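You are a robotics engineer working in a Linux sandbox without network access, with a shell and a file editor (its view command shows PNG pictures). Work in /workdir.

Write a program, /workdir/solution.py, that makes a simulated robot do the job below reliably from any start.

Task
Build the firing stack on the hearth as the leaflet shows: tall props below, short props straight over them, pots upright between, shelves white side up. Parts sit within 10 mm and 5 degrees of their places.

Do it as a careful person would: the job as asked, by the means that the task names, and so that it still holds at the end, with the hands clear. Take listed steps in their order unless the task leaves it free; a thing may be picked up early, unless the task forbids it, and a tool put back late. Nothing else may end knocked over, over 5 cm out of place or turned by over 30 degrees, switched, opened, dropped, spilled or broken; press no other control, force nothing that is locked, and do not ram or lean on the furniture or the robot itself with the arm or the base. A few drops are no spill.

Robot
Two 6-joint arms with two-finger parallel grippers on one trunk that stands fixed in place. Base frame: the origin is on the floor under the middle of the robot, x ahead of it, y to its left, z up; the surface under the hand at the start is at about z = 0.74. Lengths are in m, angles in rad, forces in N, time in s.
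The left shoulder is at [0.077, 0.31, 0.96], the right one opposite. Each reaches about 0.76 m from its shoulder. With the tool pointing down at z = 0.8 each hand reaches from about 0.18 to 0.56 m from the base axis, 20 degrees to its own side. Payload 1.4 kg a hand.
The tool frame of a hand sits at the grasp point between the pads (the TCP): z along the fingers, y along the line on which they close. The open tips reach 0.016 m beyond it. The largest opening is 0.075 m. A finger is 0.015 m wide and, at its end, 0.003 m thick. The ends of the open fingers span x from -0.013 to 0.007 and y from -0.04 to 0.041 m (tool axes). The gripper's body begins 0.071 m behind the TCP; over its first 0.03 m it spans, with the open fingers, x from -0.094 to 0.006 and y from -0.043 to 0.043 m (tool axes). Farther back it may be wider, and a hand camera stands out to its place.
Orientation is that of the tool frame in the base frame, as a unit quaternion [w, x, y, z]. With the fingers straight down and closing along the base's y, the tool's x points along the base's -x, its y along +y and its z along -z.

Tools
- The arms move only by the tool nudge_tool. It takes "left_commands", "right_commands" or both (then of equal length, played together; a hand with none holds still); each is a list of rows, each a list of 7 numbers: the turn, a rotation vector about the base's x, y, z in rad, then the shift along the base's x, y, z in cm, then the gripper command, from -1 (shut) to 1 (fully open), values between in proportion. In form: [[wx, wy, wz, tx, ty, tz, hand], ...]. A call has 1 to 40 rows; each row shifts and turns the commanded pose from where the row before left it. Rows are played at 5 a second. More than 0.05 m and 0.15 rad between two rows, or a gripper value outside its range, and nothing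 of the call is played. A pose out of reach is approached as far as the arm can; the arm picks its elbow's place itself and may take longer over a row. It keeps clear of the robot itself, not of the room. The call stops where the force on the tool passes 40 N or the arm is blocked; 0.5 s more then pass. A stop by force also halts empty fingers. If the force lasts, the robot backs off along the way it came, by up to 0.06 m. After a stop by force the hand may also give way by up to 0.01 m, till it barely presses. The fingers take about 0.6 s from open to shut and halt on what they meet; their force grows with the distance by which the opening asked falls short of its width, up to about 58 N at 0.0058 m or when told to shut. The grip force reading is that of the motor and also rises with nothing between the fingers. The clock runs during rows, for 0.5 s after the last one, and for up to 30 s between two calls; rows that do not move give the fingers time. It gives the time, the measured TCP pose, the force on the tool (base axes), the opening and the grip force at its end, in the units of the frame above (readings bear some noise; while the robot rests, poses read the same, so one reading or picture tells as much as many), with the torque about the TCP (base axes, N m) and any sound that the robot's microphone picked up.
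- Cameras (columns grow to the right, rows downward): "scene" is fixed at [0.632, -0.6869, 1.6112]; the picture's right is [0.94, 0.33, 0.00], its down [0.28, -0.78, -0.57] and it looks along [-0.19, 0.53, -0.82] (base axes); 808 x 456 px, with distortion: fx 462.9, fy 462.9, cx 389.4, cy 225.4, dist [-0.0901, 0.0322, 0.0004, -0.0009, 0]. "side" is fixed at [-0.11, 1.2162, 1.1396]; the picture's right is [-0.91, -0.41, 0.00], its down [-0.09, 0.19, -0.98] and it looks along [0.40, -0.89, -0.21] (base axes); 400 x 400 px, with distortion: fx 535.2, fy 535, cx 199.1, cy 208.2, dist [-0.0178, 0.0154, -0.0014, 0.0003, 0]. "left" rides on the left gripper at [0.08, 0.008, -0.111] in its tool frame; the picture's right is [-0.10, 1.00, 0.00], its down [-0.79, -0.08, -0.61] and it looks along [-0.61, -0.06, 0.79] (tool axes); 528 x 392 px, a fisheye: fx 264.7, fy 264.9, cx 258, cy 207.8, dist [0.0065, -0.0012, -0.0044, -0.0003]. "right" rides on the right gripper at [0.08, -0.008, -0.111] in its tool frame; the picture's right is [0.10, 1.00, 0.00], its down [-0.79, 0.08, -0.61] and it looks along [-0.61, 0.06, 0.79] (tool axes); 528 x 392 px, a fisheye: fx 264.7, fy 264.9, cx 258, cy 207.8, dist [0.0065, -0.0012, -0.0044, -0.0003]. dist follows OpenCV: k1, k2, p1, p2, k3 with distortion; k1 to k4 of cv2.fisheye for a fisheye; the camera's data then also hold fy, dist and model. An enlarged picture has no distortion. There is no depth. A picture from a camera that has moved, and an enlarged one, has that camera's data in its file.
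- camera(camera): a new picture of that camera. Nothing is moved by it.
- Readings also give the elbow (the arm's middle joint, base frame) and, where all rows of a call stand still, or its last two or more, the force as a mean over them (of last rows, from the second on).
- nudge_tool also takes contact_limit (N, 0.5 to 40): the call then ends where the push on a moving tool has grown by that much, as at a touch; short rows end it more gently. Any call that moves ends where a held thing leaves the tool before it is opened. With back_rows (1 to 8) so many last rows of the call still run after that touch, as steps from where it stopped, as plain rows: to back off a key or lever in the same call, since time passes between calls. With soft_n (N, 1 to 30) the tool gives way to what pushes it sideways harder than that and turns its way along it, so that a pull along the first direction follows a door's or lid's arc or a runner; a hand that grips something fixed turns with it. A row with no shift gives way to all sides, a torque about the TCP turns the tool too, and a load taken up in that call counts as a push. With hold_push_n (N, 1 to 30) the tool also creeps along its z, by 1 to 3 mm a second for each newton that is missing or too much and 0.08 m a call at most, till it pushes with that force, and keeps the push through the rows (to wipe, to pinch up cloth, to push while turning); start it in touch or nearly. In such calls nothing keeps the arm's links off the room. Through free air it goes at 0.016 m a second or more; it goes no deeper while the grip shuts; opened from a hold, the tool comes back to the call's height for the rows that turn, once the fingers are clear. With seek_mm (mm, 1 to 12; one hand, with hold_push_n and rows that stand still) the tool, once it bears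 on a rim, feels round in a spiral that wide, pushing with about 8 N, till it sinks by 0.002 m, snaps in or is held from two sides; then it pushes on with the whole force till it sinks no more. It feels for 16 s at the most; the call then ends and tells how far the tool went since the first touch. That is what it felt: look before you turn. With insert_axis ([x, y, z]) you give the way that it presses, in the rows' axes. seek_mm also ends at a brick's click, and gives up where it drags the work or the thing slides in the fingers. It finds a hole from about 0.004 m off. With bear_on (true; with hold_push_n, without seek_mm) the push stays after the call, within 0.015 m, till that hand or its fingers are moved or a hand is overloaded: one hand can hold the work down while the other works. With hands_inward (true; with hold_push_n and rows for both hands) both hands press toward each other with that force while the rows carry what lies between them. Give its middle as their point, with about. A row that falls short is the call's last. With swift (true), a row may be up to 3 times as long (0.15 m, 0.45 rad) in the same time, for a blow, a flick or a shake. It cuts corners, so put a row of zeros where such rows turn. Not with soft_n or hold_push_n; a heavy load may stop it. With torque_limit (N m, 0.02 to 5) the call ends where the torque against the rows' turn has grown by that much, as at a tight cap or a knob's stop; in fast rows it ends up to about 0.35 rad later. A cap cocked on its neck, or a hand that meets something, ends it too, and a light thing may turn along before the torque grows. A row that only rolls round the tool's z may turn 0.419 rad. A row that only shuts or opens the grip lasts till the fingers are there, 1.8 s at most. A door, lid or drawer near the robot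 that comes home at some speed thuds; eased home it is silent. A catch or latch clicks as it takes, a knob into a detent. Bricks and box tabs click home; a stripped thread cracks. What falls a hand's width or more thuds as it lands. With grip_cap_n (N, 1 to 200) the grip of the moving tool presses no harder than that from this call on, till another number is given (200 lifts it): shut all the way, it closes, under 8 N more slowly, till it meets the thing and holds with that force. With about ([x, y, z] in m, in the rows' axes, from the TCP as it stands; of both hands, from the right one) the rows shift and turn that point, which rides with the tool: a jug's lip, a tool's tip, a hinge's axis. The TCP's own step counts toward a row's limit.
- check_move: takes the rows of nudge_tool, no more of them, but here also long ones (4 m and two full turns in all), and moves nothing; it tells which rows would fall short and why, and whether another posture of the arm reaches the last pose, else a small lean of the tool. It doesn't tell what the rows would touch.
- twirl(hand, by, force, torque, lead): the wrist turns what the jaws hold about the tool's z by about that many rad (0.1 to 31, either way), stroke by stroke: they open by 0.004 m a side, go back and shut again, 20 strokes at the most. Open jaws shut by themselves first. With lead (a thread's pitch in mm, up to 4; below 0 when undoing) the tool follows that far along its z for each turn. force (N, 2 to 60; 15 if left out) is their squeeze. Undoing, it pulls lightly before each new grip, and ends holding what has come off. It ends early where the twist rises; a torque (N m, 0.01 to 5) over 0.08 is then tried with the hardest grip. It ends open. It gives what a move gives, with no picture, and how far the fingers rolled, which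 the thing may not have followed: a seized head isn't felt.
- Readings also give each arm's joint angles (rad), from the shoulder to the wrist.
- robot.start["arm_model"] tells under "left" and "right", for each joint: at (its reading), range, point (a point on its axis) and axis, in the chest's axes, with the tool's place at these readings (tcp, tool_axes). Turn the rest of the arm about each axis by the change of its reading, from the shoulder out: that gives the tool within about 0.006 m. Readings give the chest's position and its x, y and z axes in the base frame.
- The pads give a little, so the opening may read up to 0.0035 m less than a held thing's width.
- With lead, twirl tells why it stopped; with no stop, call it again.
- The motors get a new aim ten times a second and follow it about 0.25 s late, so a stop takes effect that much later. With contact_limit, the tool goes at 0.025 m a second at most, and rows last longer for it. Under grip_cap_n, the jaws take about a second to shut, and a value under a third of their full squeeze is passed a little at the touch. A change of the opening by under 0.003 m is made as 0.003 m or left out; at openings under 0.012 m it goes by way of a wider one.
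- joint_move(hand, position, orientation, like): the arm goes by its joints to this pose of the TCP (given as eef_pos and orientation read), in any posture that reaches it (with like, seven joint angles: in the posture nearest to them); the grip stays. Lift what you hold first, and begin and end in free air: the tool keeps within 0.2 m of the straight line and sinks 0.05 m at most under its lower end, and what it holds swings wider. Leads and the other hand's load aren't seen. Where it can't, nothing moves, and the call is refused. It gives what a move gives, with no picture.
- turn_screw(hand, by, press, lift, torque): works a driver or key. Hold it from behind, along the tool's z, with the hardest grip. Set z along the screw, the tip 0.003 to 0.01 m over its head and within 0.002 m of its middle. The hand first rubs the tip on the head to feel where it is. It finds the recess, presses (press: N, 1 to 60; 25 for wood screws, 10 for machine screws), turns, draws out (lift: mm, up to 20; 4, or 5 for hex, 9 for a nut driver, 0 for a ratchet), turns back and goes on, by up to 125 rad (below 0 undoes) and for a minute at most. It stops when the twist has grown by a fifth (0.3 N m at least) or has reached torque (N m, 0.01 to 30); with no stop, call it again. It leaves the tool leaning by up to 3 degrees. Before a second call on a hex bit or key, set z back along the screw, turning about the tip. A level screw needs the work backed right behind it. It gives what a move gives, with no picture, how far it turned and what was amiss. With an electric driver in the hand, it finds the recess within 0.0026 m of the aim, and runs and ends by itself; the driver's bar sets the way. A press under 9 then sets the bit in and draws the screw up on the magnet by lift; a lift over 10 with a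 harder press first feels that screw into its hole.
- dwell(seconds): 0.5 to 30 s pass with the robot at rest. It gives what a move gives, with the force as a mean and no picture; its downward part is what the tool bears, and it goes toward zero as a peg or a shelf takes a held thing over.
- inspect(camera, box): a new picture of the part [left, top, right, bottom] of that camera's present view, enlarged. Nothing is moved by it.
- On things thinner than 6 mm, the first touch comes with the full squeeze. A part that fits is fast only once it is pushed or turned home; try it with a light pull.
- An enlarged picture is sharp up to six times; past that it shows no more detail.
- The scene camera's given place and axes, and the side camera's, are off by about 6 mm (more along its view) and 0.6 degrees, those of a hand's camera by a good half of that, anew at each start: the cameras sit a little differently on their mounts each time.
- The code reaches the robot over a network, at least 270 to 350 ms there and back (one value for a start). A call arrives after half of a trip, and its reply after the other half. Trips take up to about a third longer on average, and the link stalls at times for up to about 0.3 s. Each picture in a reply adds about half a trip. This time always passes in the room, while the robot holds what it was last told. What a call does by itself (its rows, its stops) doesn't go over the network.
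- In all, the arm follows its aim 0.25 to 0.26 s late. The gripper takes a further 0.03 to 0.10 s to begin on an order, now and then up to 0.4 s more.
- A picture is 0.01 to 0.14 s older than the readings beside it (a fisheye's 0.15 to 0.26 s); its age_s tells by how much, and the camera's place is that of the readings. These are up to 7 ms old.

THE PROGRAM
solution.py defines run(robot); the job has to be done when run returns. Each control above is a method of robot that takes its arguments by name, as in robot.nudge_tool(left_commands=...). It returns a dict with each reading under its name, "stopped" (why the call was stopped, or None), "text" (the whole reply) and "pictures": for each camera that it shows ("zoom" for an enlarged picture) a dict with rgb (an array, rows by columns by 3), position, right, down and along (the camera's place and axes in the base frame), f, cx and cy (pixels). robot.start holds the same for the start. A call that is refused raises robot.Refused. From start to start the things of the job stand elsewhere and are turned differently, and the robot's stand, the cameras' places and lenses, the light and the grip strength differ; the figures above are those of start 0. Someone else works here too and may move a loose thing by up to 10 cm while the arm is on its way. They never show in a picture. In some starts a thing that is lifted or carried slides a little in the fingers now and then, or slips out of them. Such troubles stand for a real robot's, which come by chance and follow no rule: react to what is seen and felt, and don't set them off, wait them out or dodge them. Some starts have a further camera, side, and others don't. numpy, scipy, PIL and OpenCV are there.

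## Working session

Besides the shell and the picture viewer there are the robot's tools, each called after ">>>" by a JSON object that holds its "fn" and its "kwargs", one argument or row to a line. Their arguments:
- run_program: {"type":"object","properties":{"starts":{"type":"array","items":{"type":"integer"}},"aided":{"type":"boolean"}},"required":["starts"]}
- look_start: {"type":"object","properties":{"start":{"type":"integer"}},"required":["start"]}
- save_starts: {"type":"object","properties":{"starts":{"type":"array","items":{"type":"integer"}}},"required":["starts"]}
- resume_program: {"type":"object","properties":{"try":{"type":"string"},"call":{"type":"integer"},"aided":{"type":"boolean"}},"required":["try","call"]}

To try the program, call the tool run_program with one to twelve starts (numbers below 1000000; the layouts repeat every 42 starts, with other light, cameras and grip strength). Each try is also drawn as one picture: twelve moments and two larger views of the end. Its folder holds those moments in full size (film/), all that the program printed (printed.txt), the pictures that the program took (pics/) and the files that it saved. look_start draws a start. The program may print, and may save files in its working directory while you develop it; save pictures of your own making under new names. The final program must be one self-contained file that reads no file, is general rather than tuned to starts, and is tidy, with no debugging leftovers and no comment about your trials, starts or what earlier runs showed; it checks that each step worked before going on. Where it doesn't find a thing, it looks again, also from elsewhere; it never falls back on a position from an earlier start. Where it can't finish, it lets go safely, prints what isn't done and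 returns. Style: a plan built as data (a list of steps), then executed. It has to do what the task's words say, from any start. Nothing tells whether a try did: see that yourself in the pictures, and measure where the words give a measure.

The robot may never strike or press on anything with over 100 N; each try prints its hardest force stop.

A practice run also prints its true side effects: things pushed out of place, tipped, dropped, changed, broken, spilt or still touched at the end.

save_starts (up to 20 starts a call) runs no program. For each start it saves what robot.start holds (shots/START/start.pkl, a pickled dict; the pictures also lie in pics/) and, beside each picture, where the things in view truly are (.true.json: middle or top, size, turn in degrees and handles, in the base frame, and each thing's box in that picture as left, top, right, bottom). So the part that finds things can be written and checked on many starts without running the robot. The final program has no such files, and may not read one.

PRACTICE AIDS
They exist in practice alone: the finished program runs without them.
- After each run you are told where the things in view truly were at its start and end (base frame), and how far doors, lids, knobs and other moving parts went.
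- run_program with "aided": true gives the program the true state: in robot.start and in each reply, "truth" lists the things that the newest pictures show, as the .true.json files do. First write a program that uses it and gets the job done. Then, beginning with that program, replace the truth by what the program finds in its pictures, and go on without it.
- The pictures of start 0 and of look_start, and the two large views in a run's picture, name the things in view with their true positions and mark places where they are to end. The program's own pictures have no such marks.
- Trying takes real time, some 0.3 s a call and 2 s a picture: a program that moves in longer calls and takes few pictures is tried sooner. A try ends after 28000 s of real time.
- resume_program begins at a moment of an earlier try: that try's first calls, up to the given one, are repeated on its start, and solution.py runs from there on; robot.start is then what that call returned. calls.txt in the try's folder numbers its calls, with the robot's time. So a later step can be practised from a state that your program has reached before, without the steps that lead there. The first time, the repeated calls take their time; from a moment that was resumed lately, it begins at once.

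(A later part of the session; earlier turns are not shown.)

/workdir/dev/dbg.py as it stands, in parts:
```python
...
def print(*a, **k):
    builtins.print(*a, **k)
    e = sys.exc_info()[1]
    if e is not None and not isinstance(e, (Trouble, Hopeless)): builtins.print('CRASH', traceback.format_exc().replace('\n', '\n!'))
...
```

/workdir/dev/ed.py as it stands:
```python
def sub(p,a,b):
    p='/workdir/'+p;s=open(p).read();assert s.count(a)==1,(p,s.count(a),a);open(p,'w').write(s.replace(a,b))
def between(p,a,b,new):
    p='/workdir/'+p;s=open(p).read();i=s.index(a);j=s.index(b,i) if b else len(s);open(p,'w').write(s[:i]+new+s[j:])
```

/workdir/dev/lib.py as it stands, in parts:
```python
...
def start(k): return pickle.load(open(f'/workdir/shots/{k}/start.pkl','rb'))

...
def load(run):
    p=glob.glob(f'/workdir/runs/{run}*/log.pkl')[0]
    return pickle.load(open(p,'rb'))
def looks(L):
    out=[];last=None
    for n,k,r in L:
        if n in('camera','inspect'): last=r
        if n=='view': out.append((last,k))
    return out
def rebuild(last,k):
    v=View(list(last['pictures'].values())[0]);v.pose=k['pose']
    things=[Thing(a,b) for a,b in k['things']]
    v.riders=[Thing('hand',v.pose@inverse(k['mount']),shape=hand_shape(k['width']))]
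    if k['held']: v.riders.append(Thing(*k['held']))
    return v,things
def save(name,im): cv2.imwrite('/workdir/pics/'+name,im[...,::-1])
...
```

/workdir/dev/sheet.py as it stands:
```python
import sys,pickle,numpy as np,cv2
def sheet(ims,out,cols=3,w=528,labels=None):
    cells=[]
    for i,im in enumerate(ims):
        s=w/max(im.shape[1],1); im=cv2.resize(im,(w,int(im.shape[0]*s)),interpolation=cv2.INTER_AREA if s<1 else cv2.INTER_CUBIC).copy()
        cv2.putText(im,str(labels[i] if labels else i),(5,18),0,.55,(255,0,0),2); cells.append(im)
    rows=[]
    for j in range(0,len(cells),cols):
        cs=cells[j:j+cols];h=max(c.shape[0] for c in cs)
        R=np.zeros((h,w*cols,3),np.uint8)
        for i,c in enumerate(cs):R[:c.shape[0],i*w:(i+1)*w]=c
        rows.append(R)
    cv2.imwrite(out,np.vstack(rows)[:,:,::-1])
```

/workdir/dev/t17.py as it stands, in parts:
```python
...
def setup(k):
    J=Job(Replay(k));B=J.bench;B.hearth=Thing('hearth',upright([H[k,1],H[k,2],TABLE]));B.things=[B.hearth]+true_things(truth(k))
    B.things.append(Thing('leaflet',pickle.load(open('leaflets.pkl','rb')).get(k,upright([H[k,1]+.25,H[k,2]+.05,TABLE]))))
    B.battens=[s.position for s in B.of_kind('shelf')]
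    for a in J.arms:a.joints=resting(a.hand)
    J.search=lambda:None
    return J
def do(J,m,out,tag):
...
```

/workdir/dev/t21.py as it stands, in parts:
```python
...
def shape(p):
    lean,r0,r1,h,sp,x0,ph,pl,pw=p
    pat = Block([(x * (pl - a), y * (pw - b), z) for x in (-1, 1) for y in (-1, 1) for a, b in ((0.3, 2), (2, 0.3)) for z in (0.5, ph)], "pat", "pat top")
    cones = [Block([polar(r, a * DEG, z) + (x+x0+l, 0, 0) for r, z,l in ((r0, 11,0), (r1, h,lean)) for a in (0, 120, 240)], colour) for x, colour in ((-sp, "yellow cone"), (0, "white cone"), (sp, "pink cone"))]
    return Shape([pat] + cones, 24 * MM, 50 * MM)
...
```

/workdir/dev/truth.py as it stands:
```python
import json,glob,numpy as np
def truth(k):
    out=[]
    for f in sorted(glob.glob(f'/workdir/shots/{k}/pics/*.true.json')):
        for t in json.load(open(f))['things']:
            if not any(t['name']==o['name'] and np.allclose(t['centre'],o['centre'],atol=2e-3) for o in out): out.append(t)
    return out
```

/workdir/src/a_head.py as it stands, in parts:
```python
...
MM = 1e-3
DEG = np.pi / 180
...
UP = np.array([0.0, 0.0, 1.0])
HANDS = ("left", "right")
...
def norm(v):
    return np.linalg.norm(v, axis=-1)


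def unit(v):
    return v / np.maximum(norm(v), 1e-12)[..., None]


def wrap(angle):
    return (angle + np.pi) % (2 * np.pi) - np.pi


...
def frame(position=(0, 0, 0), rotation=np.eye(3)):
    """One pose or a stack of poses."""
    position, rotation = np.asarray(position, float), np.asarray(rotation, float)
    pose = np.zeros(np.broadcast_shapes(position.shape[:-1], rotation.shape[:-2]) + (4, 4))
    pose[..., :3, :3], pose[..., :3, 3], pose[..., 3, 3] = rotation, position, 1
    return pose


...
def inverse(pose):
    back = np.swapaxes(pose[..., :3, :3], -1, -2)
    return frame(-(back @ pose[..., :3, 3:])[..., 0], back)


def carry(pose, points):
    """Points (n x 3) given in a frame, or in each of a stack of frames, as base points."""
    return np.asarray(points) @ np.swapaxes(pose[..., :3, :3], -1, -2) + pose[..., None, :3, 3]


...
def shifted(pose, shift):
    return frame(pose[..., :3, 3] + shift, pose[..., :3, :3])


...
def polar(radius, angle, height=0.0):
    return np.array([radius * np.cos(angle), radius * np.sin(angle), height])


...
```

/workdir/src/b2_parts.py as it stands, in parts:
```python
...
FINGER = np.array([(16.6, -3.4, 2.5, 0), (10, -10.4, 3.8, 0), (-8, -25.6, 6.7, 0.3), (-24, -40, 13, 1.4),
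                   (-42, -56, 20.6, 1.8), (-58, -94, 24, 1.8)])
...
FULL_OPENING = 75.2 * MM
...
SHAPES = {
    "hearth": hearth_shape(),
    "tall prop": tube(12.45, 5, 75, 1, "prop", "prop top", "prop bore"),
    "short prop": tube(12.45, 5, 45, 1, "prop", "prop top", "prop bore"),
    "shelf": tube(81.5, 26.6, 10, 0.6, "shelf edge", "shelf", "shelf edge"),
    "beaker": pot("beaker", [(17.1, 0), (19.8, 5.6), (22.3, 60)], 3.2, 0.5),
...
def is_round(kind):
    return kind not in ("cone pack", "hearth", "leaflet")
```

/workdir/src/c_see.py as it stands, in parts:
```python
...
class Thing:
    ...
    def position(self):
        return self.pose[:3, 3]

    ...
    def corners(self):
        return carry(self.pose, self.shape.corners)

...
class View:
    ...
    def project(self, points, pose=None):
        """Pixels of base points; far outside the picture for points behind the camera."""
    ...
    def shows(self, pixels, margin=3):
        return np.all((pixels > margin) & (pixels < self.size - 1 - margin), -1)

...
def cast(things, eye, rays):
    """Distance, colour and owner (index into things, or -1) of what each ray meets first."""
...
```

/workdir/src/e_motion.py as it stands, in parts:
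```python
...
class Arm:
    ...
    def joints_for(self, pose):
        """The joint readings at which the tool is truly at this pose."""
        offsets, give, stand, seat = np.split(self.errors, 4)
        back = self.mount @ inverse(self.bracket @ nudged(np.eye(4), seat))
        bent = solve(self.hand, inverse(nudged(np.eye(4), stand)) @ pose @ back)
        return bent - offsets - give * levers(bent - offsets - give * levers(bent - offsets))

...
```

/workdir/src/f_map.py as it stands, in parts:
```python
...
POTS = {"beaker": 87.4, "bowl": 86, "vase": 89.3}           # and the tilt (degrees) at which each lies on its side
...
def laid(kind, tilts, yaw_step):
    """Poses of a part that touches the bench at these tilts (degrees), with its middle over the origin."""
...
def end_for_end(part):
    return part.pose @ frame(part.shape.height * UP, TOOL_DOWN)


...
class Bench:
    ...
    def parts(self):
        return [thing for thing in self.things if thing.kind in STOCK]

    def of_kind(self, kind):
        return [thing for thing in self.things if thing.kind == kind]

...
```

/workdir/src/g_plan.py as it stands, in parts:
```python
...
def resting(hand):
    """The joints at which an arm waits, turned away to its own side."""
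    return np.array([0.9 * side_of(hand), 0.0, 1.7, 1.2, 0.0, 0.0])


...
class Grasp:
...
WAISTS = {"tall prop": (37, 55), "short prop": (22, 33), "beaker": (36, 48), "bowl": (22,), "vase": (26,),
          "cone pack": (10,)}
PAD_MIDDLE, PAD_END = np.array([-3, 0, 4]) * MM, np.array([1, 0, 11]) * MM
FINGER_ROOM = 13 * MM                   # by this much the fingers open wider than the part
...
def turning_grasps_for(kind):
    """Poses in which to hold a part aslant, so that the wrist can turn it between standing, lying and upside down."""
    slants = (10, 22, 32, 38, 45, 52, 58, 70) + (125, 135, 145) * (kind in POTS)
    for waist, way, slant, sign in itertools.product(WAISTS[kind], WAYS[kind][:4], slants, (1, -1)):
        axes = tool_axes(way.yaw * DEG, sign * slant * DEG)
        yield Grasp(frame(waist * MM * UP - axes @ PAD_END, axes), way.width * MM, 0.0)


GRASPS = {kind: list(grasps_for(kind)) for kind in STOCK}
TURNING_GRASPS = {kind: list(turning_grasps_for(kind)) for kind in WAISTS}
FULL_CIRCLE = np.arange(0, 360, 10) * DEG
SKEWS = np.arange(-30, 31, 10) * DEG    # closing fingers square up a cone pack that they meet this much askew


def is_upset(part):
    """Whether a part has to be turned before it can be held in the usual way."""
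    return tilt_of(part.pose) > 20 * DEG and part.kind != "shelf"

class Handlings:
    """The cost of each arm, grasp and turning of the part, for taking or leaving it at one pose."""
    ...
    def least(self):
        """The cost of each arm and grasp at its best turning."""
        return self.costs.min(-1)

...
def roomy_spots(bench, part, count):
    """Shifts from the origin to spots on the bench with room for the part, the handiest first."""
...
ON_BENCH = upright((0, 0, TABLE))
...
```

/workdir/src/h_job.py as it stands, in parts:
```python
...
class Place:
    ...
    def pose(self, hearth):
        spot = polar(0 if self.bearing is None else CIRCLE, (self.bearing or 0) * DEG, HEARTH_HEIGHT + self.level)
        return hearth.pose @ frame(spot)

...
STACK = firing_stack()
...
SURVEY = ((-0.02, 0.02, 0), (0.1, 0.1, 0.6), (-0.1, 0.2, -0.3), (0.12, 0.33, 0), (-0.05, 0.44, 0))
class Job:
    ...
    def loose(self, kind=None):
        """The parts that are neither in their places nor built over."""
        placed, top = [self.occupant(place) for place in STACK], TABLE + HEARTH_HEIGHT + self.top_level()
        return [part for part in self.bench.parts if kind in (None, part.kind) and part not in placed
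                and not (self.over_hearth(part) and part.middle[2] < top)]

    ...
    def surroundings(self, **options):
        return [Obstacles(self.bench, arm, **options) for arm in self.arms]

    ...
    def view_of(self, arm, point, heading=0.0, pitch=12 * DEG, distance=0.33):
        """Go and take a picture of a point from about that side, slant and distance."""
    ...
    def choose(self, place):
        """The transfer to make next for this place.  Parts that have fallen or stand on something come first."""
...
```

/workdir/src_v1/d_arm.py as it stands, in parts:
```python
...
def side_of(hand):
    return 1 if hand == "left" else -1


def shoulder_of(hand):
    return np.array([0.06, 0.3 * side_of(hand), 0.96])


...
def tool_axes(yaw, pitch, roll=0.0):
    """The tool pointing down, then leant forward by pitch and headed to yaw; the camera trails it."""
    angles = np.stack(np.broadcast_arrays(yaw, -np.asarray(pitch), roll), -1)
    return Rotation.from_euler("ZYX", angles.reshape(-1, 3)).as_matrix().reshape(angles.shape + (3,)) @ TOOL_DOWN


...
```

```bash
cd /workdir; n=$(grep -n "is not in the right hand" runs/019_start20/log.txt | head -1 | cut -d: -f1); sed -n "$((n-22)),$((n+3))p" runs/019_start20/log.txt | cut -c1-220; python3 - <<'E'
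import sys; sys.path.insert(0,'dev')
from truth import truth
import collections
print(collections.Counter((t['name'],t.get('tilt')) for k in range(40) for t in truth(k)))
E
grep -l "lost the\|left the tool" runs/*/printed.txt runs/*/log.txt 2>/dev/null | tr '\n' ' '
```

```text
   #190 t392 r open n2 cmd [0. 0. 0.] did [0. 0. 0.] at [ 727.5 -213.4  862.3] lag [0. 0. 0.] F [-4.2 -0.3 -0.3] w56.3 g0.2 
   look46 r [159 142] corr [-1.7  1.9  2.6  0.  -0.2  0.3] 
   confirm beaker [159 142] rel [ 265.3 -254.9    0. ] err[0.3 1.1 0. ] tilt 0.0/0
   #192 t394 r settle n2 cmd [ 2.4 -2.4  0. ] did [ 1.9 -1.4 -2.4] at [ 729.3 -213.4  862. ] lag [ 0.5 -0.9  2.4] F [-2.9  0.6 -0.5] w56.3 g0.0 
   #193 t396 r glide n6 cmd [  1.2  -1.5 -37. ] did [  0.4  -1.2 -42.9] at [ 729.7 -214.7  819.1] lag [ 1.6 -1.1  8.3] F [7.  0.6 0. ] w56.3 g0.2 
   look47 r [187 129] corr [-1.6  0.8 -0.8  0.   0.2  0.1] 
   confirm beaker [187 129] rel [ 265.9 -254.9    0. ] err[0.9 1.1 0. ] tilt 0.0/0
   #195 t398 r settle n2 cmd [ 1.6 -0.8  0.2] did [ 3.  -0.6  3.7] at [ 731.9 -214.7  822. ] lag [ 0.3 -1.1  4.6] F [ 3.2  0.7 -1.6] w56.3 g0.1 
   #196 t400 r lower n5 cmd [ -0.8  -0.2 -12.1] did [-0.8 -0.1 -7.3] at [ 731.1 -214.9  814.7] lag [ 0.3 -1.2 -0.1] F [-1.9 -0.3  0.5] w56.3 g0.0 
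   #197 t402 r lower n5 cmd [ -0.   -0.1 -12.1] did [  0.5  -0.6 -10.6] at [ 731.6 -215.5  804.1] lag [-0.2 -0.7 -1.4] F [-1.8  0.1  0.2] w56.3 g0.1 
   #198 t404 r lower n4 cmd [-0.5  0.6 -6.8] did [ 0.3  0.  -7.9] at [ 731.8 -215.5  796.2] lag [-1.  -0.2 -0.2] F [1.5 1.1 0.2] w56.3 g0.0 
   #199 t405 r lower n2 cmd [-0.8  0.5 -2.7] did [-1.9  1.4 -5.1] at [ 730.  -214.1  791. ] lag [ 0.1 -1.1  2.2] F [-6.8 -1.   0.6] w56.3 g0.0 
   look48 r [134  94] corr [ 0.3 -1.7  3.  -0.1 -0.3 -0.1] 
   #201 t407 r settle n2 cmd [ 0.5  0.4 -2.2] did [ 2.3 -0.8  1.7] at [ 733.1 -215.9  795.2] lag [-1.6  0.  -1.7] F [ 5.4  1.5 -0.5] w56.3 g0.1 
   #202 t408 r settle n2 cmd [-1.3  1.  -3.7] did [ -4.5   0.8 -12. ] at [ 728.6 -215.2  783.2] lag [1.5 0.2 6.7] F [-4.6 -0.7  0.3] w56.3 g0.0 
   #203 t409 r settle n2 cmd [2.2 0.3 6.2] did [ 5.4  0.7 12.8] at [ 734.  -214.4  796. ] lag [-1.6 -0.2 -0.1] F [ 1.9 -0.1  0.2] w56.3 g0.0 
   #204 t410 r settle n2 cmd [-2.  -0.2 -4.4] did [-3.8 -0.7 -9.8] at [ 730.2 -215.2  786.3] lag [0.2 0.3 5.4] F [3.1 0.2 1. ] w56.3 g0.1 
   #205 t412 r settle n2 cmd [1.  0.3 3.7] did [ 2.5 -0.7  6.9] at [ 732.7 -215.9  793.2] lag [-1.3  1.4  2.1] F [ 0.3  0.1 -0.3] w56.3 g0.0 
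   #206 t413 r settle n2 cmd [-0.9  1.  -2. ] did [-2.3  1.1 -6.9] at [ 730.3 -214.8  786.4] lag [0.1 1.2 6.9] F [ 3.1 -0.1 -0.2] w56.3 g0.0 
   #207 t416 r shut n4 cmd [0. 0. 0.] did [-0.4  1.1  4.7] at [ 730.  -213.7  791.1] lag [-2.5 -0.3 -3.1] F [-2.   0.5 -0.4] w43.2 g9.4 
PUT [416.   40.8 780. ]
   #208 t420 r follow n33 cmd [-320.9  267.9  125.7] did [-54.5  99.3  78.2] at [ 675.4 -114.4  869.2] lag [-265.8  154.5   51.2] F [-3.9 -1.3 -0.6] w14.5 g0.2 stopped in row 12 (right hand): the held thing left the tool
set a beaker at 180 degrees, 0 mm over the hearth: the beaker is not in the right hand
SEARCH ['beaker'] cpu 58
   #209 t423 r follow n7 cmd [-80.8  16.3  12.9] did [-82.6  13.6  13.2] at [ 592.8 -100.8  882.5] lag [0.9 0.5 5.7] F [-0.9 -1.4 -2.4] w58.0 g0.0 
   look49 r [0 0] corr [0. 0. 0. 0. 0. 0.] 
Counter({('tall kiln prop', 0): 120, ('short kiln prop', 0): 120, ('raw pink bowl', 0): 120, ('raw blue beaker', 0): 119, ('kiln shelf', 0): 80, ('raw green vase', 0): 40, ('cone pack', 0): 40, ('raw blue beaker', 1): 1})
runs/011_start0/printed.txt runs/013_start3/printed.txt runs/016_start13/printed.txt runs/017_start15/log.txt runs/017_start16/log.txt runs/017_start17/log.txt runs/017_start18/log.txt runs/019_start19/log.txt runs/019_start20/log.txt runs/019_start21/log.txt runs/019_start22/log.txt runs/019_start23/log.txt runs/019_start24/log.txt 
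```

```bash
cd /workdir; for f in runs/011_start0/printed.txt runs/013_start3/printed.txt runs/016_start13/printed.txt; do echo == $f; grep -B3 -A0 "left the tool" $f | cut -c1-230; grep -A12 "left the tool" $f | grep FOUND | cut -c1-200; done; cd dev; cat > t38.py <<'E'
from lib import *
S,L=load('019_start22')
ls=looks(L)
ims=[]
for i,(last,k) in enumerate(ls):
    tr=[t for t in last.get('truth',[]) if t['name']=='kiln shelf' and t['tilt']>170 and t['centre'][2]<0.76]
    if tr:
        v,things=rebuild(last,k);p=v.project([tr[0]['centre']])[0]
        if v.shows(p,70): ims.append((i,np.clip(v.image,0,255).astype(np.uint8)))
print([i for i,_ in ims])
save('ov.png',np.hstack([ims[0][1],ims[-1][1]]))
E
python3 t38.py
```

```text
== runs/011_start0/printed.txt
   #60 t139 l n2 cmd [ 0.4  1.4 -0.7] did [-0.4  1.8 -0.8] at [307.1  52.5 803.7] F [ 0.5 -0.5  0.2] w38.0 g0.1 
   #61 t141 l n4 cmd [0. 0. 0.] did [ 0.5  1.1 -1. ] at [307.6  53.6 802.7] F [-0.8  0.4  0.4] w24.4 g22.0 
PUT [395.6  43.  780. ]
   #62 t144 l n12 cmd [ 85.1  -9.  100.9] did [-3.2  0.8 94.6] at [304.4  54.4 897.3] F [ 2.  -1.5  0.7] w0.0 g44.1 stopped in row 6 (left hand): the held thing left the tool; the commanded pose is now the measured one
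the left arm was stopped: stopped in row 6 (left hand): the held thing left the tool; the commanded pose is now the measured one
== runs/013_start3/printed.txt
   look103 l [0 0] corr [0. 0. 0. 0. 0. 0.] 
   load [0 0] slid [0. 0. 0. 0. 0. 0.] err[-0.8  0.7  0. ] tilt 0.0/0 yaw 50/51.0 prior err[-0.8  0.7  0. ] tilt 0.0/0 yaw 50/51.0
PUT [445.7   3.  920. ]
   #384 t690 l n30 cmd [ 146.8 -342.4  212.2] did [ 122.5 -102.4  166.6] at [416.9 236.5 926.8] F [1.1 0.3 0. ] w0.0 g0.0 stopped in row 17 (left hand): the held thing left the tool; the commanded pose is now the measured one
--
   look115 r [0 0] corr [0. 0. 0. 0. 0. 0.] 
   load [0 0] slid [0. 0. 0. 0. 0. 0.] err[-0.5 -0.4  0. ] tilt 0.0/0 prior err[-0.5 -0.4  0. ] tilt 0.0/0
PUT [ 445.8 -105.   920. ]
   #428 t774 r n33 cmd [-102.   380.9  209.9] did [-0.6  5.  98.5] at [ 543.  -481.7  860. ] F [-4.3  2.9 -0.5] w14.0 g0.1 stopped in row 8 (right hand): the held thing left the tool; the commanded pose is now the measured one
== runs/016_start13/printed.txt
[83, 84, 85, 86, 88, 89, 90, 92, 96, 97, 98, 105, 106, 107, 108, 109, 110, 111, 112, 113, 114, 115, 116, 121, 126, 127, 128, 129, 130, 131, 136, 137, 138, 139]
```

View /workdir/pics/ov.png

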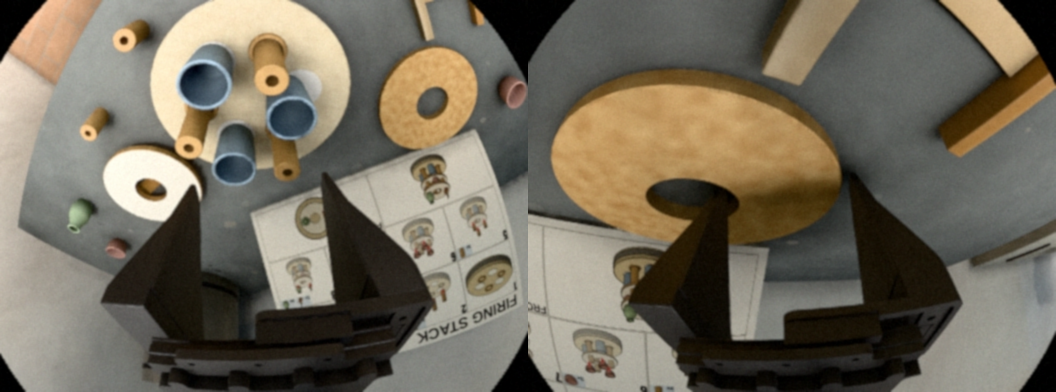

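```bash
cd /workdir/dev; cat t27.py; cat > t39.py <<'E'
# parts that tip over near where they stood, at the moment of their turn
from t17 import *
def case(k,i,rng):
    J=setup(k);B=J.bench
    for pl in STACK[:i]:
        p=min(J.loose(pl.kind),key=lambda p:rng.random());p.pose=pl.pose(B.hearth)
    pl=STACK[i];part=min(J.loose(pl.kind),key=lambda p:rng.random());o=part.position*[1,1,0]
    for _ in range(200):
        P=laid(part.kind,[POTS.get(part.kind,90)],10);P=P[rng.integers(len(P))]
        part.pose=shifted(P,o+P[:3,2]*[1,1,0]*(part.shape.height/2+.01)*rng.random()+np.r_[rng.normal(0,.015,2),0])
        c=part.corners
        if all(np.min(norm(c[:,:2]-t.position[:2]))>t.shape.radius for t in B.parts+[B.hearth] if t is not part) and (carry(inverse(B.of_kind('leaflet')[0].pose),c)[:,0].max()<0): break
    return J,part,pl
if __name__=='__main__':
  for n in range(int(sys.argv[1]),int(sys.argv[2])):
    rng=np.random.default_rng(n);k=n%40;i=rng.choice([i for i,p in enumerate(STACK) if p.kind!='shelf'])
    J,part,pl=case(k,i,rng);out=[];t0=time.time();m0=part.middle;ax=part.pose[:3,2]
    sh=shoulder_of(HANDS[int(m0[1]<0)]);d=m0-sh;rel=wrap(np.arctan2(ax[1],ax[0])-np.arctan2(d[1],d[0]))/DEG
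    ok=False;steps=0
    try:
        for steps in range(1,7):
            do(J,J.choose(pl),out,'')
            if part.stands: ok=True;break
    except (Trouble,Hopeless) as e: out.append(str(e))
    print('OK ' if ok else 'BAD',n,part.kind,steps,'rel hearth',((m0-J.bench.hearth.position)[:2]*1e3).round(),'dist %.2f axis %.0f'%(norm(d[:2]),rel),'NOROUTE'*('NOROUTE' in ''.join(out)),flush=True)
E
(python3 t39.py 0 100 > t39a.out &  python3 t39.py 100 200 > t39b.out; wait); cat t39?.out | grep -c OK; cat t39?.out | grep "BAD\|NOROUTE"
```

```text
from t17 import *
def scenario(seed):
    rng=np.random.default_rng(seed);k=rng.integers(40);J=setup(k);B=J.bench
    n=rng.choice([i for i,p in enumerate(STACK) if p.kind!='shelf'])
    for pl in STACK[:n]:
        c=J.loose(pl.kind)
        if c: c[rng.integers(len(c))].pose=pl.pose(B.hearth)
    pl=STACK[n];c=J.loose(pl.kind)
    if not c: return None
    part=c[0];B.things.remove(part);S=stances(pl.kind,FALLEN)
    for _ in range(1000):
        at=part.position+(B.hearth.position-part.position)*rng.uniform(0,.7)+rng.normal(0,.05,3);at[2]=0
        st=S[-1] if pl.kind in POTS and rng.random()<.15 else S[rng.integers(len(S) if pl.kind!='cone pack' else len(S))]
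        P=shifted(st,at);C=carry(P,part.shape.corners)
        if at[0]>B.hearth.position[0]-.18 and at[0]<B.hearth.position[0]+.17 and all(norm(C[:,:2]-t.position[:2]).min()>t.shape.radius for t in B.things if t.kind!='leaflet'): break
    part.pose=P;B.things.append(part);return k,J,pl,part
if __name__=='__main__':
  for seed in range(int(sys.argv[1]),int(sys.argv[2])):
    s=scenario(seed)
    if not s: continue
    k,J,pl,part=s;out=[];t0=time.time();d=f"{seed} L{k} {pl.kind} t{tilt_of(part.pose)/DEG:.0f} at {(part.middle[:2]*1e3).round()} ax{np.arctan2(*part.pose[1::-1,2])/DEG:.0f} free{min(norm(part.corners[:,:2]-t.position[:2]).min()-t.shape.radius for t in J.bench.things if t.kind!='leaflet' and t is not part)*1e3:.0f}"
    for i in range(5):
        m=J.transfer_for(part,pl)
        if not m: out.append('FAIL');break
        do(J,m,out,'' if m.part is part else 'OTHER ')
        if part.stands: break
    print(d,'%.0fs'%(time.time()-t0),' | '.join(o.replace('RELAY '+pl.kind,'') for o in out),flush=True)
176
BAD 13 cone pack 1 rel hearth [122. 202.] dist 0.50 axis 166 
BAD 18 cone pack 1 rel hearth [-11. 470.] dist 0.43 axis 179 
BAD 20 cone pack 1 rel hearth [ 83. 345.] dist 0.52 axis 30 
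BAD 26 cone pack 1 rel hearth [-20. 427.] dist 0.36 axis -24 
BAD 30 tall prop 2 rel hearth [-114.   51.] dist 0.37 axis 134 
BAD 31 short prop 2 rel hearth [ -77. -106.] dist 0.46 axis -80 
BAD 63 short prop 6 rel hearth [-154. -112.] dist 0.22 axis 162 
BAD 73 bowl 1 rel hearth [ 245. -241.] dist 0.63 axis 130 
BAD 80 cone pack 1 rel hearth [156. 370.] dist 0.54 axis -27 
BAD 91 bowl 2 rel hearth [143. 371.] dist 0.59 axis 88 
BAD 96 bowl 1 rel hearth [ 123. -284.] dist 0.60 axis -97 
BAD 122 cone pack 1 rel hearth [ 85. 396.] dist 0.49 axis 83 
BAD 124 cone pack 1 rel hearth [-131.  438.] dist 0.33 axis 25 
BAD 135 short prop 6 rel hearth [-148.   59.] dist 0.26 axis -124 
BAD 143 cone pack 1 rel hearth [ 92. 325.] dist 0.42 axis -127 
BAD 146 cone pack 1 rel hearth [-47. 460.] dist 0.34 axis 60 
BAD 150 short prop 2 rel hearth [ -83. -135.] dist 0.27 axis -25 
BAD 159 cone pack 1 rel hearth [115. 381.] dist 0.45 axis 70 
BAD 161 vase 1 rel hearth [150. -97.] dist 0.66 axis -108 
BAD 166 cone pack 1 rel hearth [ 68. 367.] dist 0.57 axis -67 
BAD 169 cone pack 1 rel hearth [-19. 323.] dist 0.47 axis -30 
BAD 174 beaker 2 rel hearth [-138.  -10.] dist 0.45 axis -110 
BAD 193 short prop 1 rel hearth [-164.  116.] dist 0.25 axis -148 
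BAD 197 vase 1 rel hearth [181. -94.] dist 0.66 axis -53 
```

```bash
cd /workdir/dev; cat > t40.py <<'E'
from t39 import *
for n in map(int,sys.argv[1:]):
    rng=np.random.default_rng(n);k=n%40;i=rng.choice([i for i,p in enumerate(STACK) if p.kind!='shelf'])
    J,part,pl=case(k,i,rng);out=[];B=J.bench;x=part.pose[2,0]
    gr=TURNING_GRASPS[part.kind];poses=[part.pose]+[end_for_end(part)]*part.kind.endswith('prop')
    c=lambda but:min(Handlings(J.surroundings(but=but),part.kind,p,True,gr).least.min() for p in poses)
    s=f"{n} {part.kind} i{i} xz{x:.0f} take {c([part]):.1f} noloose {c(J.loose()):.1f} nothing {c(B.parts+[B.hearth]):.1f} free {min(norm(part.corners[:,:2]-t.position[:2]).min()-t.shape.radius for t in B.parts+[B.hearth] if t is not part)*1e3:.0f}"
    try:
        for steps in range(1,7):
            m=J.choose(pl);do(J,m,out,'' if m.part is part else 'OTHER ')
            if part.stands: out.append('STANDS');break
    except (Trouble,Hopeless) as e: out.append(str(e))
    print(s,' | '.join(out)[:230],flush=True)
E
python3 t40.py $(cat t39?.out | grep BAD | cut -d' ' -f2)
```

```text
13 cone pack i14 xz0 take 0.5 noloose 0.5 nothing 0.5 free 110 no way was found to grasp the cone pack
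18 cone pack i14 xz-0 take 0.4 noloose 0.4 nothing 0.4 free 333 no way was found to grasp the cone pack
20 cone pack i14 xz-0 take inf noloose inf nothing inf free 214 no way was found to grasp the cone pack
26 cone pack i14 xz-0 take 0.4 noloose 0.4 nothing 0.4 free 303 no way was found to grasp the cone pack
30 tall prop i1 xz-1 take inf noloose inf nothing 0.2 free 0 OTHER tall propL p20/20 g24/27 c0 | no way was found to grasp the tall prop
31 short prop i8 xz-1 take inf noloose inf nothing 0.2 free 11 OTHER short propL p20/20 g20/20 c0 | no way was found to grasp the short prop
63 short prop i7 xz-1 take inf noloose inf nothing 0.2 free 39 OTHER short propR p33/33 g7/24 c2 | OTHER short propR p20/20 g8/7 c1 | OTHER short propR p20/20 g7/7 c2 | OTHER short propR p20/20 g7/7 c2 | OTHER short propR p20/20 g7/7 c2 | OTHER short propR p20/20 g7/7 c2
73 bowl i12 xz-1 take inf noloose inf nothing inf free 217 no way was found to grasp the bowl
80 cone pack i14 xz1 take inf noloose inf nothing inf free 283 no way was found to grasp the cone pack
91 bowl i11 xz-1 take inf noloose inf nothing inf free 102 OTHER bowlR p33/33 g20/15 c1 | no way was found to grasp the bowl
96 bowl i12 xz-1 take inf noloose inf nothing inf free 22 no way was found to grasp the bowl
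122 cone pack i14 xz0 take 0.7 noloose 0.7 nothing 0.7 free 266 no way was found to grasp the cone pack
124 cone pack i14 xz0 take 0.4 noloose 0.4 nothing 0.4 free 318 no way was found to grasp the cone pack
135 short prop i7 xz-1 take inf noloose inf nothing 0.2 free 26 OTHER short propL p20/20 g20/20 c0 | OTHER short propL p20/20 g17/7 c1 | OTHER short propL p20/20 g7/7 c2 | OTHER short propL p20/20 g7/7 c2 | OTHER short propL p20/20 g7/7 c2 | OTHER short propL p20/20 g7/7 c2
143 cone pack i14 xz-0 take 0.5 noloose 0.5 nothing 0.5 free 200 no way was found to grasp the cone pack
146 cone pack i14 xz0 take 0.4 noloose 0.4 nothing 0.4 free 323 no way was found to grasp the cone pack
150 short prop i8 xz-1 take inf noloose inf nothing 0.2 free 30 OTHER short propL p20/20 g20/20 c0 | no way was found to grasp the short prop
159 cone pack i14 xz0 take 0.6 noloose 0.6 nothing 0.6 free 264 no way was found to grasp the cone pack
161 vase i15 xz-1 take inf noloose inf nothing inf free 41 no way was found to grasp the vase
166 cone pack i14 xz1 take inf noloose inf nothing inf free 249 no way was found to grasp the cone pack
169 cone pack i14 xz-0 take inf noloose inf nothing inf free 193 no way was found to grasp the cone pack
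174 beaker i4 xz-1 take inf noloose inf nothing 0.2 free 3 OTHER beakerR p33/33 g35/11 c1 | no way was found to grasp the beaker
193 short prop i9 xz-1 take inf noloose inf nothing 0.2 free 67 no way was found to grasp the short prop
197 vase i15 xz-1 take inf noloose inf nothing 3.6 free 64 no way was found to grasp the vase
```

```bash
cd /workdir; cat > /tmp/e.py <<'E'
import sys; sys.path.insert(0,'dev')
from ed import *
p='src/g_plan.py'
sub(p,'''        yield Grasp(frame(waist * MM * UP - axes @ PAD_END, axes), way.width * MM, 0.0)
''','''        yield Grasp(frame(waist * MM * UP - axes @ PAD_END, axes), way.width * MM, 0.0)


def endwise_grasps_for(kind):
    """Poses in which to hold a lying part by its two ends, which serve to lay it down somewhere handier."""
    shape = SHAPES[kind]
    if is_round(kind) and shape.height + FINGER_ROOM < FULL_OPENING:
        for side in (1, -1):
            axes = tool_axes(0, 0, side * np.pi / 2)
            on_axis = (-3 * MM, 0, FINGER[0, 0] * MM - shape.radius + 4 * MM)
            yield Grasp(frame(shape.height / 2 * UP - axes @ on_axis, axes), shape.height, 2.0)
''')
sub(p,"TURNING_GRASPS = {kind: list(turning_grasps_for(kind)) for kind in WAISTS}","TURNING_GRASPS = {kind: [*turning_grasps_for(kind), *endwise_grasps_for(kind)] for kind in WAISTS}")
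E
python3 /tmp/e.py; cd dev; python3 t40.py $(cat t39?.out | grep BAD | grep -v cone | cut -d' ' -f2); cat > t41.py <<'E'
from t39 import *
n=13;rng=np.random.default_rng(n);k=n%40;i=rng.choice([i for i,p in enumerate(STACK) if p.kind!='shelf'])
J,part,pl=case(k,i,rng);B=J.bench;gr=TURNING_GRASPS[part.kind];ar=J.surroundings(but=[part])
print(part.pose)
print(Handlings(ar,part.kind,part.pose,True,gr).least.min(0).reshape(4,-1).round(1))
sp=roomy_spots(B,part,16)
print(np.min([Handlings(ar,part.kind,shifted(ON_BENCH,s),False,gr,True).least.min(0) for s in sp],0).reshape(4,-1).round(1))
E
python3 t41.py
```

```text
30 tall prop i1 xz-1 take inf noloose inf nothing 0.2 free 0 OTHER tall propL p20/20 g24/27 c0 | no way was found to grasp the tall prop
31 short prop i8 xz-1 take 2.2 noloose 1.6 nothing 0.2 free 11 RELAY short propL p-10/0 g6/12 c7 | RELAY short propL p-38/52 g8/24 c1 | STANDS
63 short prop i7 xz-1 take 1.7 noloose 1.4 nothing 0.2 free 39 RELAY short propR p0/0 g10/12 c7 | RELAY short propR p-38/52 g8/24 c1 | STANDS
73 bowl i12 xz-1 take 3.0 noloose 3.0 nothing 3.0 free 217 RELAY bowlR p50/-30 g6/12 c8 | RELAY bowlR p-34/52 g20/13 c0 | STANDS
91 bowl i11 xz-1 take 2.1 noloose 2.1 nothing 2.1 free 102 RELAY bowlL p50/-30 g6/12 c7 | RELAY bowlL p49/-38 g20/18 c1 | STANDS
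96 bowl i12 xz-1 take 4.3 noloose 2.1 nothing 2.1 free 22 RELAY bowlR p40/-30 g3/12 c9 | RELAY bowlR p49/-38 g20/18 c1 | STANDS
135 short prop i7 xz-1 take 2.3 noloose 2.3 nothing 0.2 free 26 RELAY short propR p10/-30 g6/14 c7 | RELAY short propR p-38/52 g8/24 c1 | STANDS
150 short prop i8 xz-1 take 1.5 noloose 1.5 nothing 0.2 free 30 RELAY short propR p-30/-30 g14/14 c6 | RELAY short propL p45/-45 g13/15 c1 | STANDS
161 vase i15 xz-1 take inf noloose inf nothing 1.9 free 41 no way was found to grasp the vase
174 beaker i4 xz-1 take 3.1 noloose 2.1 nothing 0.2 free 3 RELAY beakerL p3/-30 g6/11 c8 | RELAY beakerL p50/-38 g17/28 c0 | STANDS
193 short prop i9 xz-1 take 1.3 noloose 1.3 nothing 0.2 free 67 RELAY short propL p-10/-20 g13/13 c6 | RELAY short propR p45/-45 g13/15 c1 | STANDS
197 vase i15 xz-1 take inf noloose inf nothing 3.6 free 64 no way was found to grasp the vase
[[ 0.342  -0.     -0.9397  0.5854]
 [ 0.9397  0.      0.342   0.243 ]
 [ 0.     -1.      0.      0.7497]
 [ 0.      0.      0.      1.    ]]
[[inf inf inf inf inf inf inf inf inf inf inf inf inf inf inf inf]
 [inf inf inf inf inf inf inf inf inf inf inf inf inf inf inf inf]
 [inf inf inf inf inf inf inf inf inf inf inf inf inf inf inf inf]
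 [inf inf inf inf inf inf inf inf inf 0.7 inf 0.6 inf 0.6 inf 0.5]]
[[0.3 0.3 0.5 0.4 0.6 0.5 0.7 1.1 0.7 inf inf inf inf inf inf inf]
 [0.3 0.3 0.5 0.4 0.6 0.5 0.7 1.1 0.7 inf inf inf inf inf inf inf]
 [0.3 0.3 0.5 0.4 0.6 0.5 0.7 1.1 0.7 inf inf inf inf inf inf inf]
 [0.3 0.3 0.5 0.4 0.6 0.5 0.7 1.1 0.7 inf inf inf inf inf inf inf]]
```

```bash
cd /workdir; cat > /tmp/e.py <<'E'
import sys; sys.path.insert(0,'dev')
from ed import *
p='src/g_plan.py'
sub(p,'''        yield Grasp(frame(waist * MM * UP - axes @ PAD_END, axes), way.width * MM, 0.0)
''','''        shy = 0 if is_round(kind) else polar(4 * MM * sign, way.yaw * DEG)
        yield Grasp(frame(waist * MM * UP - shy - axes @ PAD_END, axes), way.width * MM, 0.0)
''')
E
python3 /tmp/e.py; cd dev; python3 t40.py $(cat t39?.out | grep BAD | grep cone | cut -d' ' -f2) | cut -c1-190; cat > t42.py <<'E'
from t17 import *
def cover(SV):
  bad=[];cnt=[]
  for k in range(40):
    J=setup(k);B=J.bench;parts=B.parts;B.things=[B.hearth]+B.of_kind('leaflet');S=start(k);views=[]
    def travel(arm,goal,opening=0): arm.joints=arm.joints_for(goal)
    J.travel=travel
    for arm in J.arms:
        arm.robot.next=S
        for x,y,h in SV:
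            s=side_of(arm.hand);v=J.view_of(arm,B.hearth.position+(x,s*y,0),s*h)
            if v: views.append(v)
        arm.joints=resting(arm.hand)
    for p in parts:
        n=0
        for v in views:
            eye=v.pose[:3,3];m=p.middle
            if v.shows(v.project([m]),25)[0] and norm(m-eye)<.48 and (cast(B.things+parts+v.riders,eye,unit(m[None]-eye))[2][0]==len(B.things)+parts.index(p) or p.kind=='shelf'): n+=1
        cnt.append(n)
        if n<2: bad.append((k,p.kind,n,((p.position-B.hearth.position)[:2]*1e3).round().astype(int).tolist(),len(views)))
  print(np.bincount(cnt));print(*bad,sep='\n')
cover(SURVEY if len(sys.argv)<2 else eval(sys.argv[1]))
E
python3 t42.py
```

```text
13 cone pack i14 xz0 take 0.2 noloose 0.2 nothing 0.2 free 110 RELAY cone packL p52/-38 g4/6 c3 | STANDS
18 cone pack i14 xz-0 take 0.1 noloose 0.1 nothing 0.1 free 333 RELAY cone packL p52/-38 g4/6 c3 | STANDS
20 cone pack i14 xz-0 take inf noloose inf nothing inf free 214 no way was found to grasp the cone pack
26 cone pack i14 xz-0 take 0.2 noloose 0.2 nothing 0.2 free 303 RELAY cone packL p-20/-20 g18/18 c7 | RELAY cone packR p52/-38 g4/6 c3 | STANDS
80 cone pack i14 xz1 take inf noloose inf nothing inf free 283 no way was found to grasp the cone pack
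122 cone pack i14 xz0 take 0.5 noloose 0.5 nothing 0.5 free 266 RELAY cone packL p20/20 g17/17 c7 | RELAY cone packL p52/-38 g4/6 c3 | STANDS
124 cone pack i14 xz0 take 0.2 noloose 0.2 nothing 0.2 free 318 RELAY cone packL p-20/-20 g18/18 c7 | RELAY cone packR p52/-38 g4/6 c3 | STANDS
143 cone pack i14 xz-0 take 0.2 noloose 0.2 nothing 0.2 free 200 RELAY cone packL p52/-38 g4/6 c3 | STANDS
146 cone pack i14 xz0 take 0.2 noloose 0.2 nothing 0.2 free 323 RELAY cone packL p-20/-20 g18/18 c7 | RELAY cone packR p52/-38 g4/6 c3 | STANDS
159 cone pack i14 xz0 take 0.3 noloose 0.3 nothing 0.3 free 264 RELAY cone packL p-20/-20 g18/18 c7 | RELAY cone packR p52/-38 g4/6 c3 | STANDS
166 cone pack i14 xz1 take inf noloose inf nothing inf free 249 no way was found to grasp the cone pack
169 cone pack i14 xz-0 take inf noloose inf nothing inf free 193 no way was found to grasp the cone pack
[ 16  90 213 147  79  30  32  33]
(0, 'beaker', 0, [-125, -306], 10)
(0, 'vase', 1, [-19, -507], 10)
(1, 'beaker', 1, [-116, -338], 10)
(1, 'beaker', 1, [-61, -516], 10)
(1, 'short prop', 1, [-128, -106], 10)
(1, 'bowl', 1, [-133, -451], 10)
(2, 'tall prop', 1, [-139, 291], 10)
(2, 'beaker', 1, [-98, -399], 10)
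(3, 'beaker', 1, [-113, -426], 10)
(3, 'beaker', 1, [-125, -292], 10)
(3, 'bowl', 1, [274, -266], 10)
(4, 'beaker', 1, [258, -232], 10)
(4, 'beaker', 1, [-103, -420], 10)
(4, 'cone pack', 1, [-139, 392], 10)
(5, 'beaker', 1, [-103, -459], 10)
(5, 'bowl', 1, [235, 328], 10)
(6, 'tall prop', 1, [-147, 311], 10)
(6, 'beaker', 1, [-140, -381], 10)
(6, 'bowl', 1, [-42, -468], 10)
(6, 'vase', 1, [-139, -503], 10)
(7, 'tall prop', 1, [-151, 327], 10)
(7, 'bowl', 1, [-126, 399], 10)
(7, 'bowl', 1, [-143, -306], 10)
(8, 'short prop', 1, [-84, 122], 10)
(8, 'bowl', 1, [-89, 401], 10)
(8, 'vase', 1, [-114, -333], 10)
(9, 'beaker', 1, [-117, -249], 10)
(9, 'bowl', 1, [-143, 338], 10)
(10, 'bowl', 1, [-129, -470], 10)
(11, 'beaker', 0, [-144, -343], 10)
(11, 'short prop', 1, [-111, 153], 10)
(11, 'bowl', 1, [6, -456], 10)
(12, 'beaker', 1, [-63, -452], 10)
(12, 'bowl', 1, [-134, 346], 10)
(12, 'vase', 1, [-147, -324], 10)
(13, 'beaker', 0, [-139, -376], 10)
(13, 'tall prop', 1, [-148, 324], 10)
(14, 'beaker', 0, [-140, -362], 10)
(14, 'beaker', 1, [-105, -475], 10)
(14, 'bowl', 0, [-167, 474], 10)
(15, 'beaker', 1, [-45, -373], 10)
(15, 'bowl', 1, [139, 409], 10)
(15, 'vase', 1, [3, -517], 10)
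(16, 'vase', 1, [-50, -526], 10)
(17, 'beaker', 1, [-118, -309], 10)
(17, 'bowl', 1, [-127, 414], 10)
(17, 'vase', 1, [-84, -405], 10)
(18, 'beaker', 1, [-40, -392], 10)
(18, 'tall prop', 1, [-126, 284], 10)
(19, 'vase', 1, [-20, -490], 10)
(20, 'short prop', 1, [-162, 162], 10)
(20, 'vase', 1, [-91, -424], 10)
(21, 'beaker', 1, [-137, -304], 10)
(21, 'vase', 1, [-93, -417], 10)
(21, 'cone pack', 1, [-150, 322], 10)
(22, 'beaker', 0, [-161, -331], 10)
(23, 'bowl', 1, [-103, 352], 10)
(23, 'bowl', 1, [-49, -488], 10)
(24, 'beaker', 1, [-37, -470], 10)
(24, 'beaker', 0, [-155, -381], 10)
(24, 'bowl', 0, [-179, 389], 10)
(24, 'vase', 1, [-85, -392], 10)
(25, 'beaker', 1, [-125, -326], 10)
(25, 'beaker', 1, [-1, -504], 10)
(25, 'beaker', 1, [-40, -364], 10)
(25, 'vase', 0, [-153, -412], 10)
(26, 'beaker', 1, [-110, -463], 10)
(26, 'bowl', 0, [-161, 382], 10)
(26, 'cone pack', 1, [-59, 434], 10)
(27, 'beaker', 1, [-131, -402], 10)
(28, 'beaker', 1, [-16, -404], 10)
(28, 'vase', 1, [-36, -512], 10)
(29, 'beaker', 0, [-176, -405], 10)
(29, 'tall prop', 1, [-144, 361], 10)
(29, 'short prop', 1, [-115, 113], 10)
(29, 'bowl', 1, [-48, 474], 10)
(29, 'cone pack', 1, [218, 399], 10)
(30, 'beaker', 1, [-154, -435], 10)
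(30, 'bowl', 1, [202, 442], 10)
(31, 'tall prop', 1, [-146, 308], 10)
(31, 'bowl', 0, [-169, -435], 10)
(31, 'cone pack', 1, [-170, 381], 10)
(32, 'beaker', 1, [-149, -438], 10)
(32, 'tall prop', 1, [-131, 314], 10)
(32, 'beaker', 1, [-71, -458], 10)
(32, 'bowl', 1, [-147, 438], 10)
(33, 'beaker', 1, [-76, -367], 10)
(33, 'tall prop', 1, [-130, 292], 10)
(33, 'beaker', 1, [8, -451], 10)
(34, 'tall prop', 0, [-148, 311], 10)
(34, 'beaker', 1, [-160, -487], 10)
(34, 'bowl', 1, [-44, 477], 10)
(34, 'bowl', 1, [-92, -390], 10)
(35, 'beaker', 1, [-66, -429], 10)
(35, 'tall prop', 1, [-160, 244], 10)
(35, 'bowl', 1, [182, 367], 10)
(35, 'vase', 0, [-154, -406], 10)
(36, 'beaker', 1, [-38, -475], 10)
(36, 'beaker', 1, [-152, -510], 10)
(37, 'beaker', 0, [-149, -340], 10)
(37, 'beaker', 1, [-39, -430], 10)
(37, 'bowl', 0, [-155, 403], 10)
(37, 'cone pack', 1, [212, 378], 10)
(39, 'beaker', 1, [-120, -501], 10)
(39, 'bowl', 1, [-94, 392], 10)
(39, 'bowl', 1, [-118, -378], 10)
```

```bash
cd /workdir/dev; sed -i "s/print(\*bad,sep='\\\\n')/print(*bad[:14],sep='\\\\n')/" t42.py; python3 t42.py "((-0.03,0.02,0),(0.1,0.1,0.6),(-0.14,0.2,-0.3),(0.15,0.33,0),(0.0,0.46,0),(-0.16,0.4,0))" & python3 t42.py "((-0.03,0.02,0),(0.1,0.1,0.6),(-0.14,0.2,-0.3),(0.15,0.3,0),(0.05,0.45,0),(-0.1,0.48,0),(-0.18,0.36,0))" > t42b.out; wait; cat t42b.out
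```

```text
[  0  35 126 240 115  57  24  29  14]
(1, 'beaker', 1, [-61, -516], 12)
(1, 'bowl', 1, [-133, -451], 12)
(2, 'beaker', 1, [-98, -399], 12)
(3, 'bowl', 1, [274, -266], 12)
(4, 'beaker', 1, [258, -232], 12)
(5, 'beaker', 1, [-103, -459], 12)
(6, 'beaker', 1, [-140, -381], 12)
(6, 'vase', 1, [-139, -503], 12)
(7, 'bowl', 1, [-126, 399], 12)
(8, 'bowl', 1, [-89, 401], 12)
(10, 'bowl', 1, [-129, -470], 12)
(11, 'beaker', 1, [-144, -343], 12)
(13, 'beaker', 1, [-139, -376], 12)
(14, 'bowl', 1, [-167, 474], 12)
[  0  11  76 235 135  84  39  23  30   7]
(11, 'beaker', 1, [-144, -343], 14)
(21, 'bowl', 1, [255, -319], 14)
(22, 'beaker', 1, [-161, -331], 14)
(24, 'beaker', 1, [-155, -381], 14)
(24, 'bowl', 1, [-179, 389], 14)
(26, 'cone pack', 1, [-59, 434], 14)
(29, 'beaker', 1, [-176, -405], 14)
(32, 'beaker', 1, [-71, -458], 14)
(33, 'bowl', 1, [267, -231], 14)
(37, 'beaker', 1, [-149, -340], 14)
(37, 'cone pack', 1, [212, 378], 14)
```

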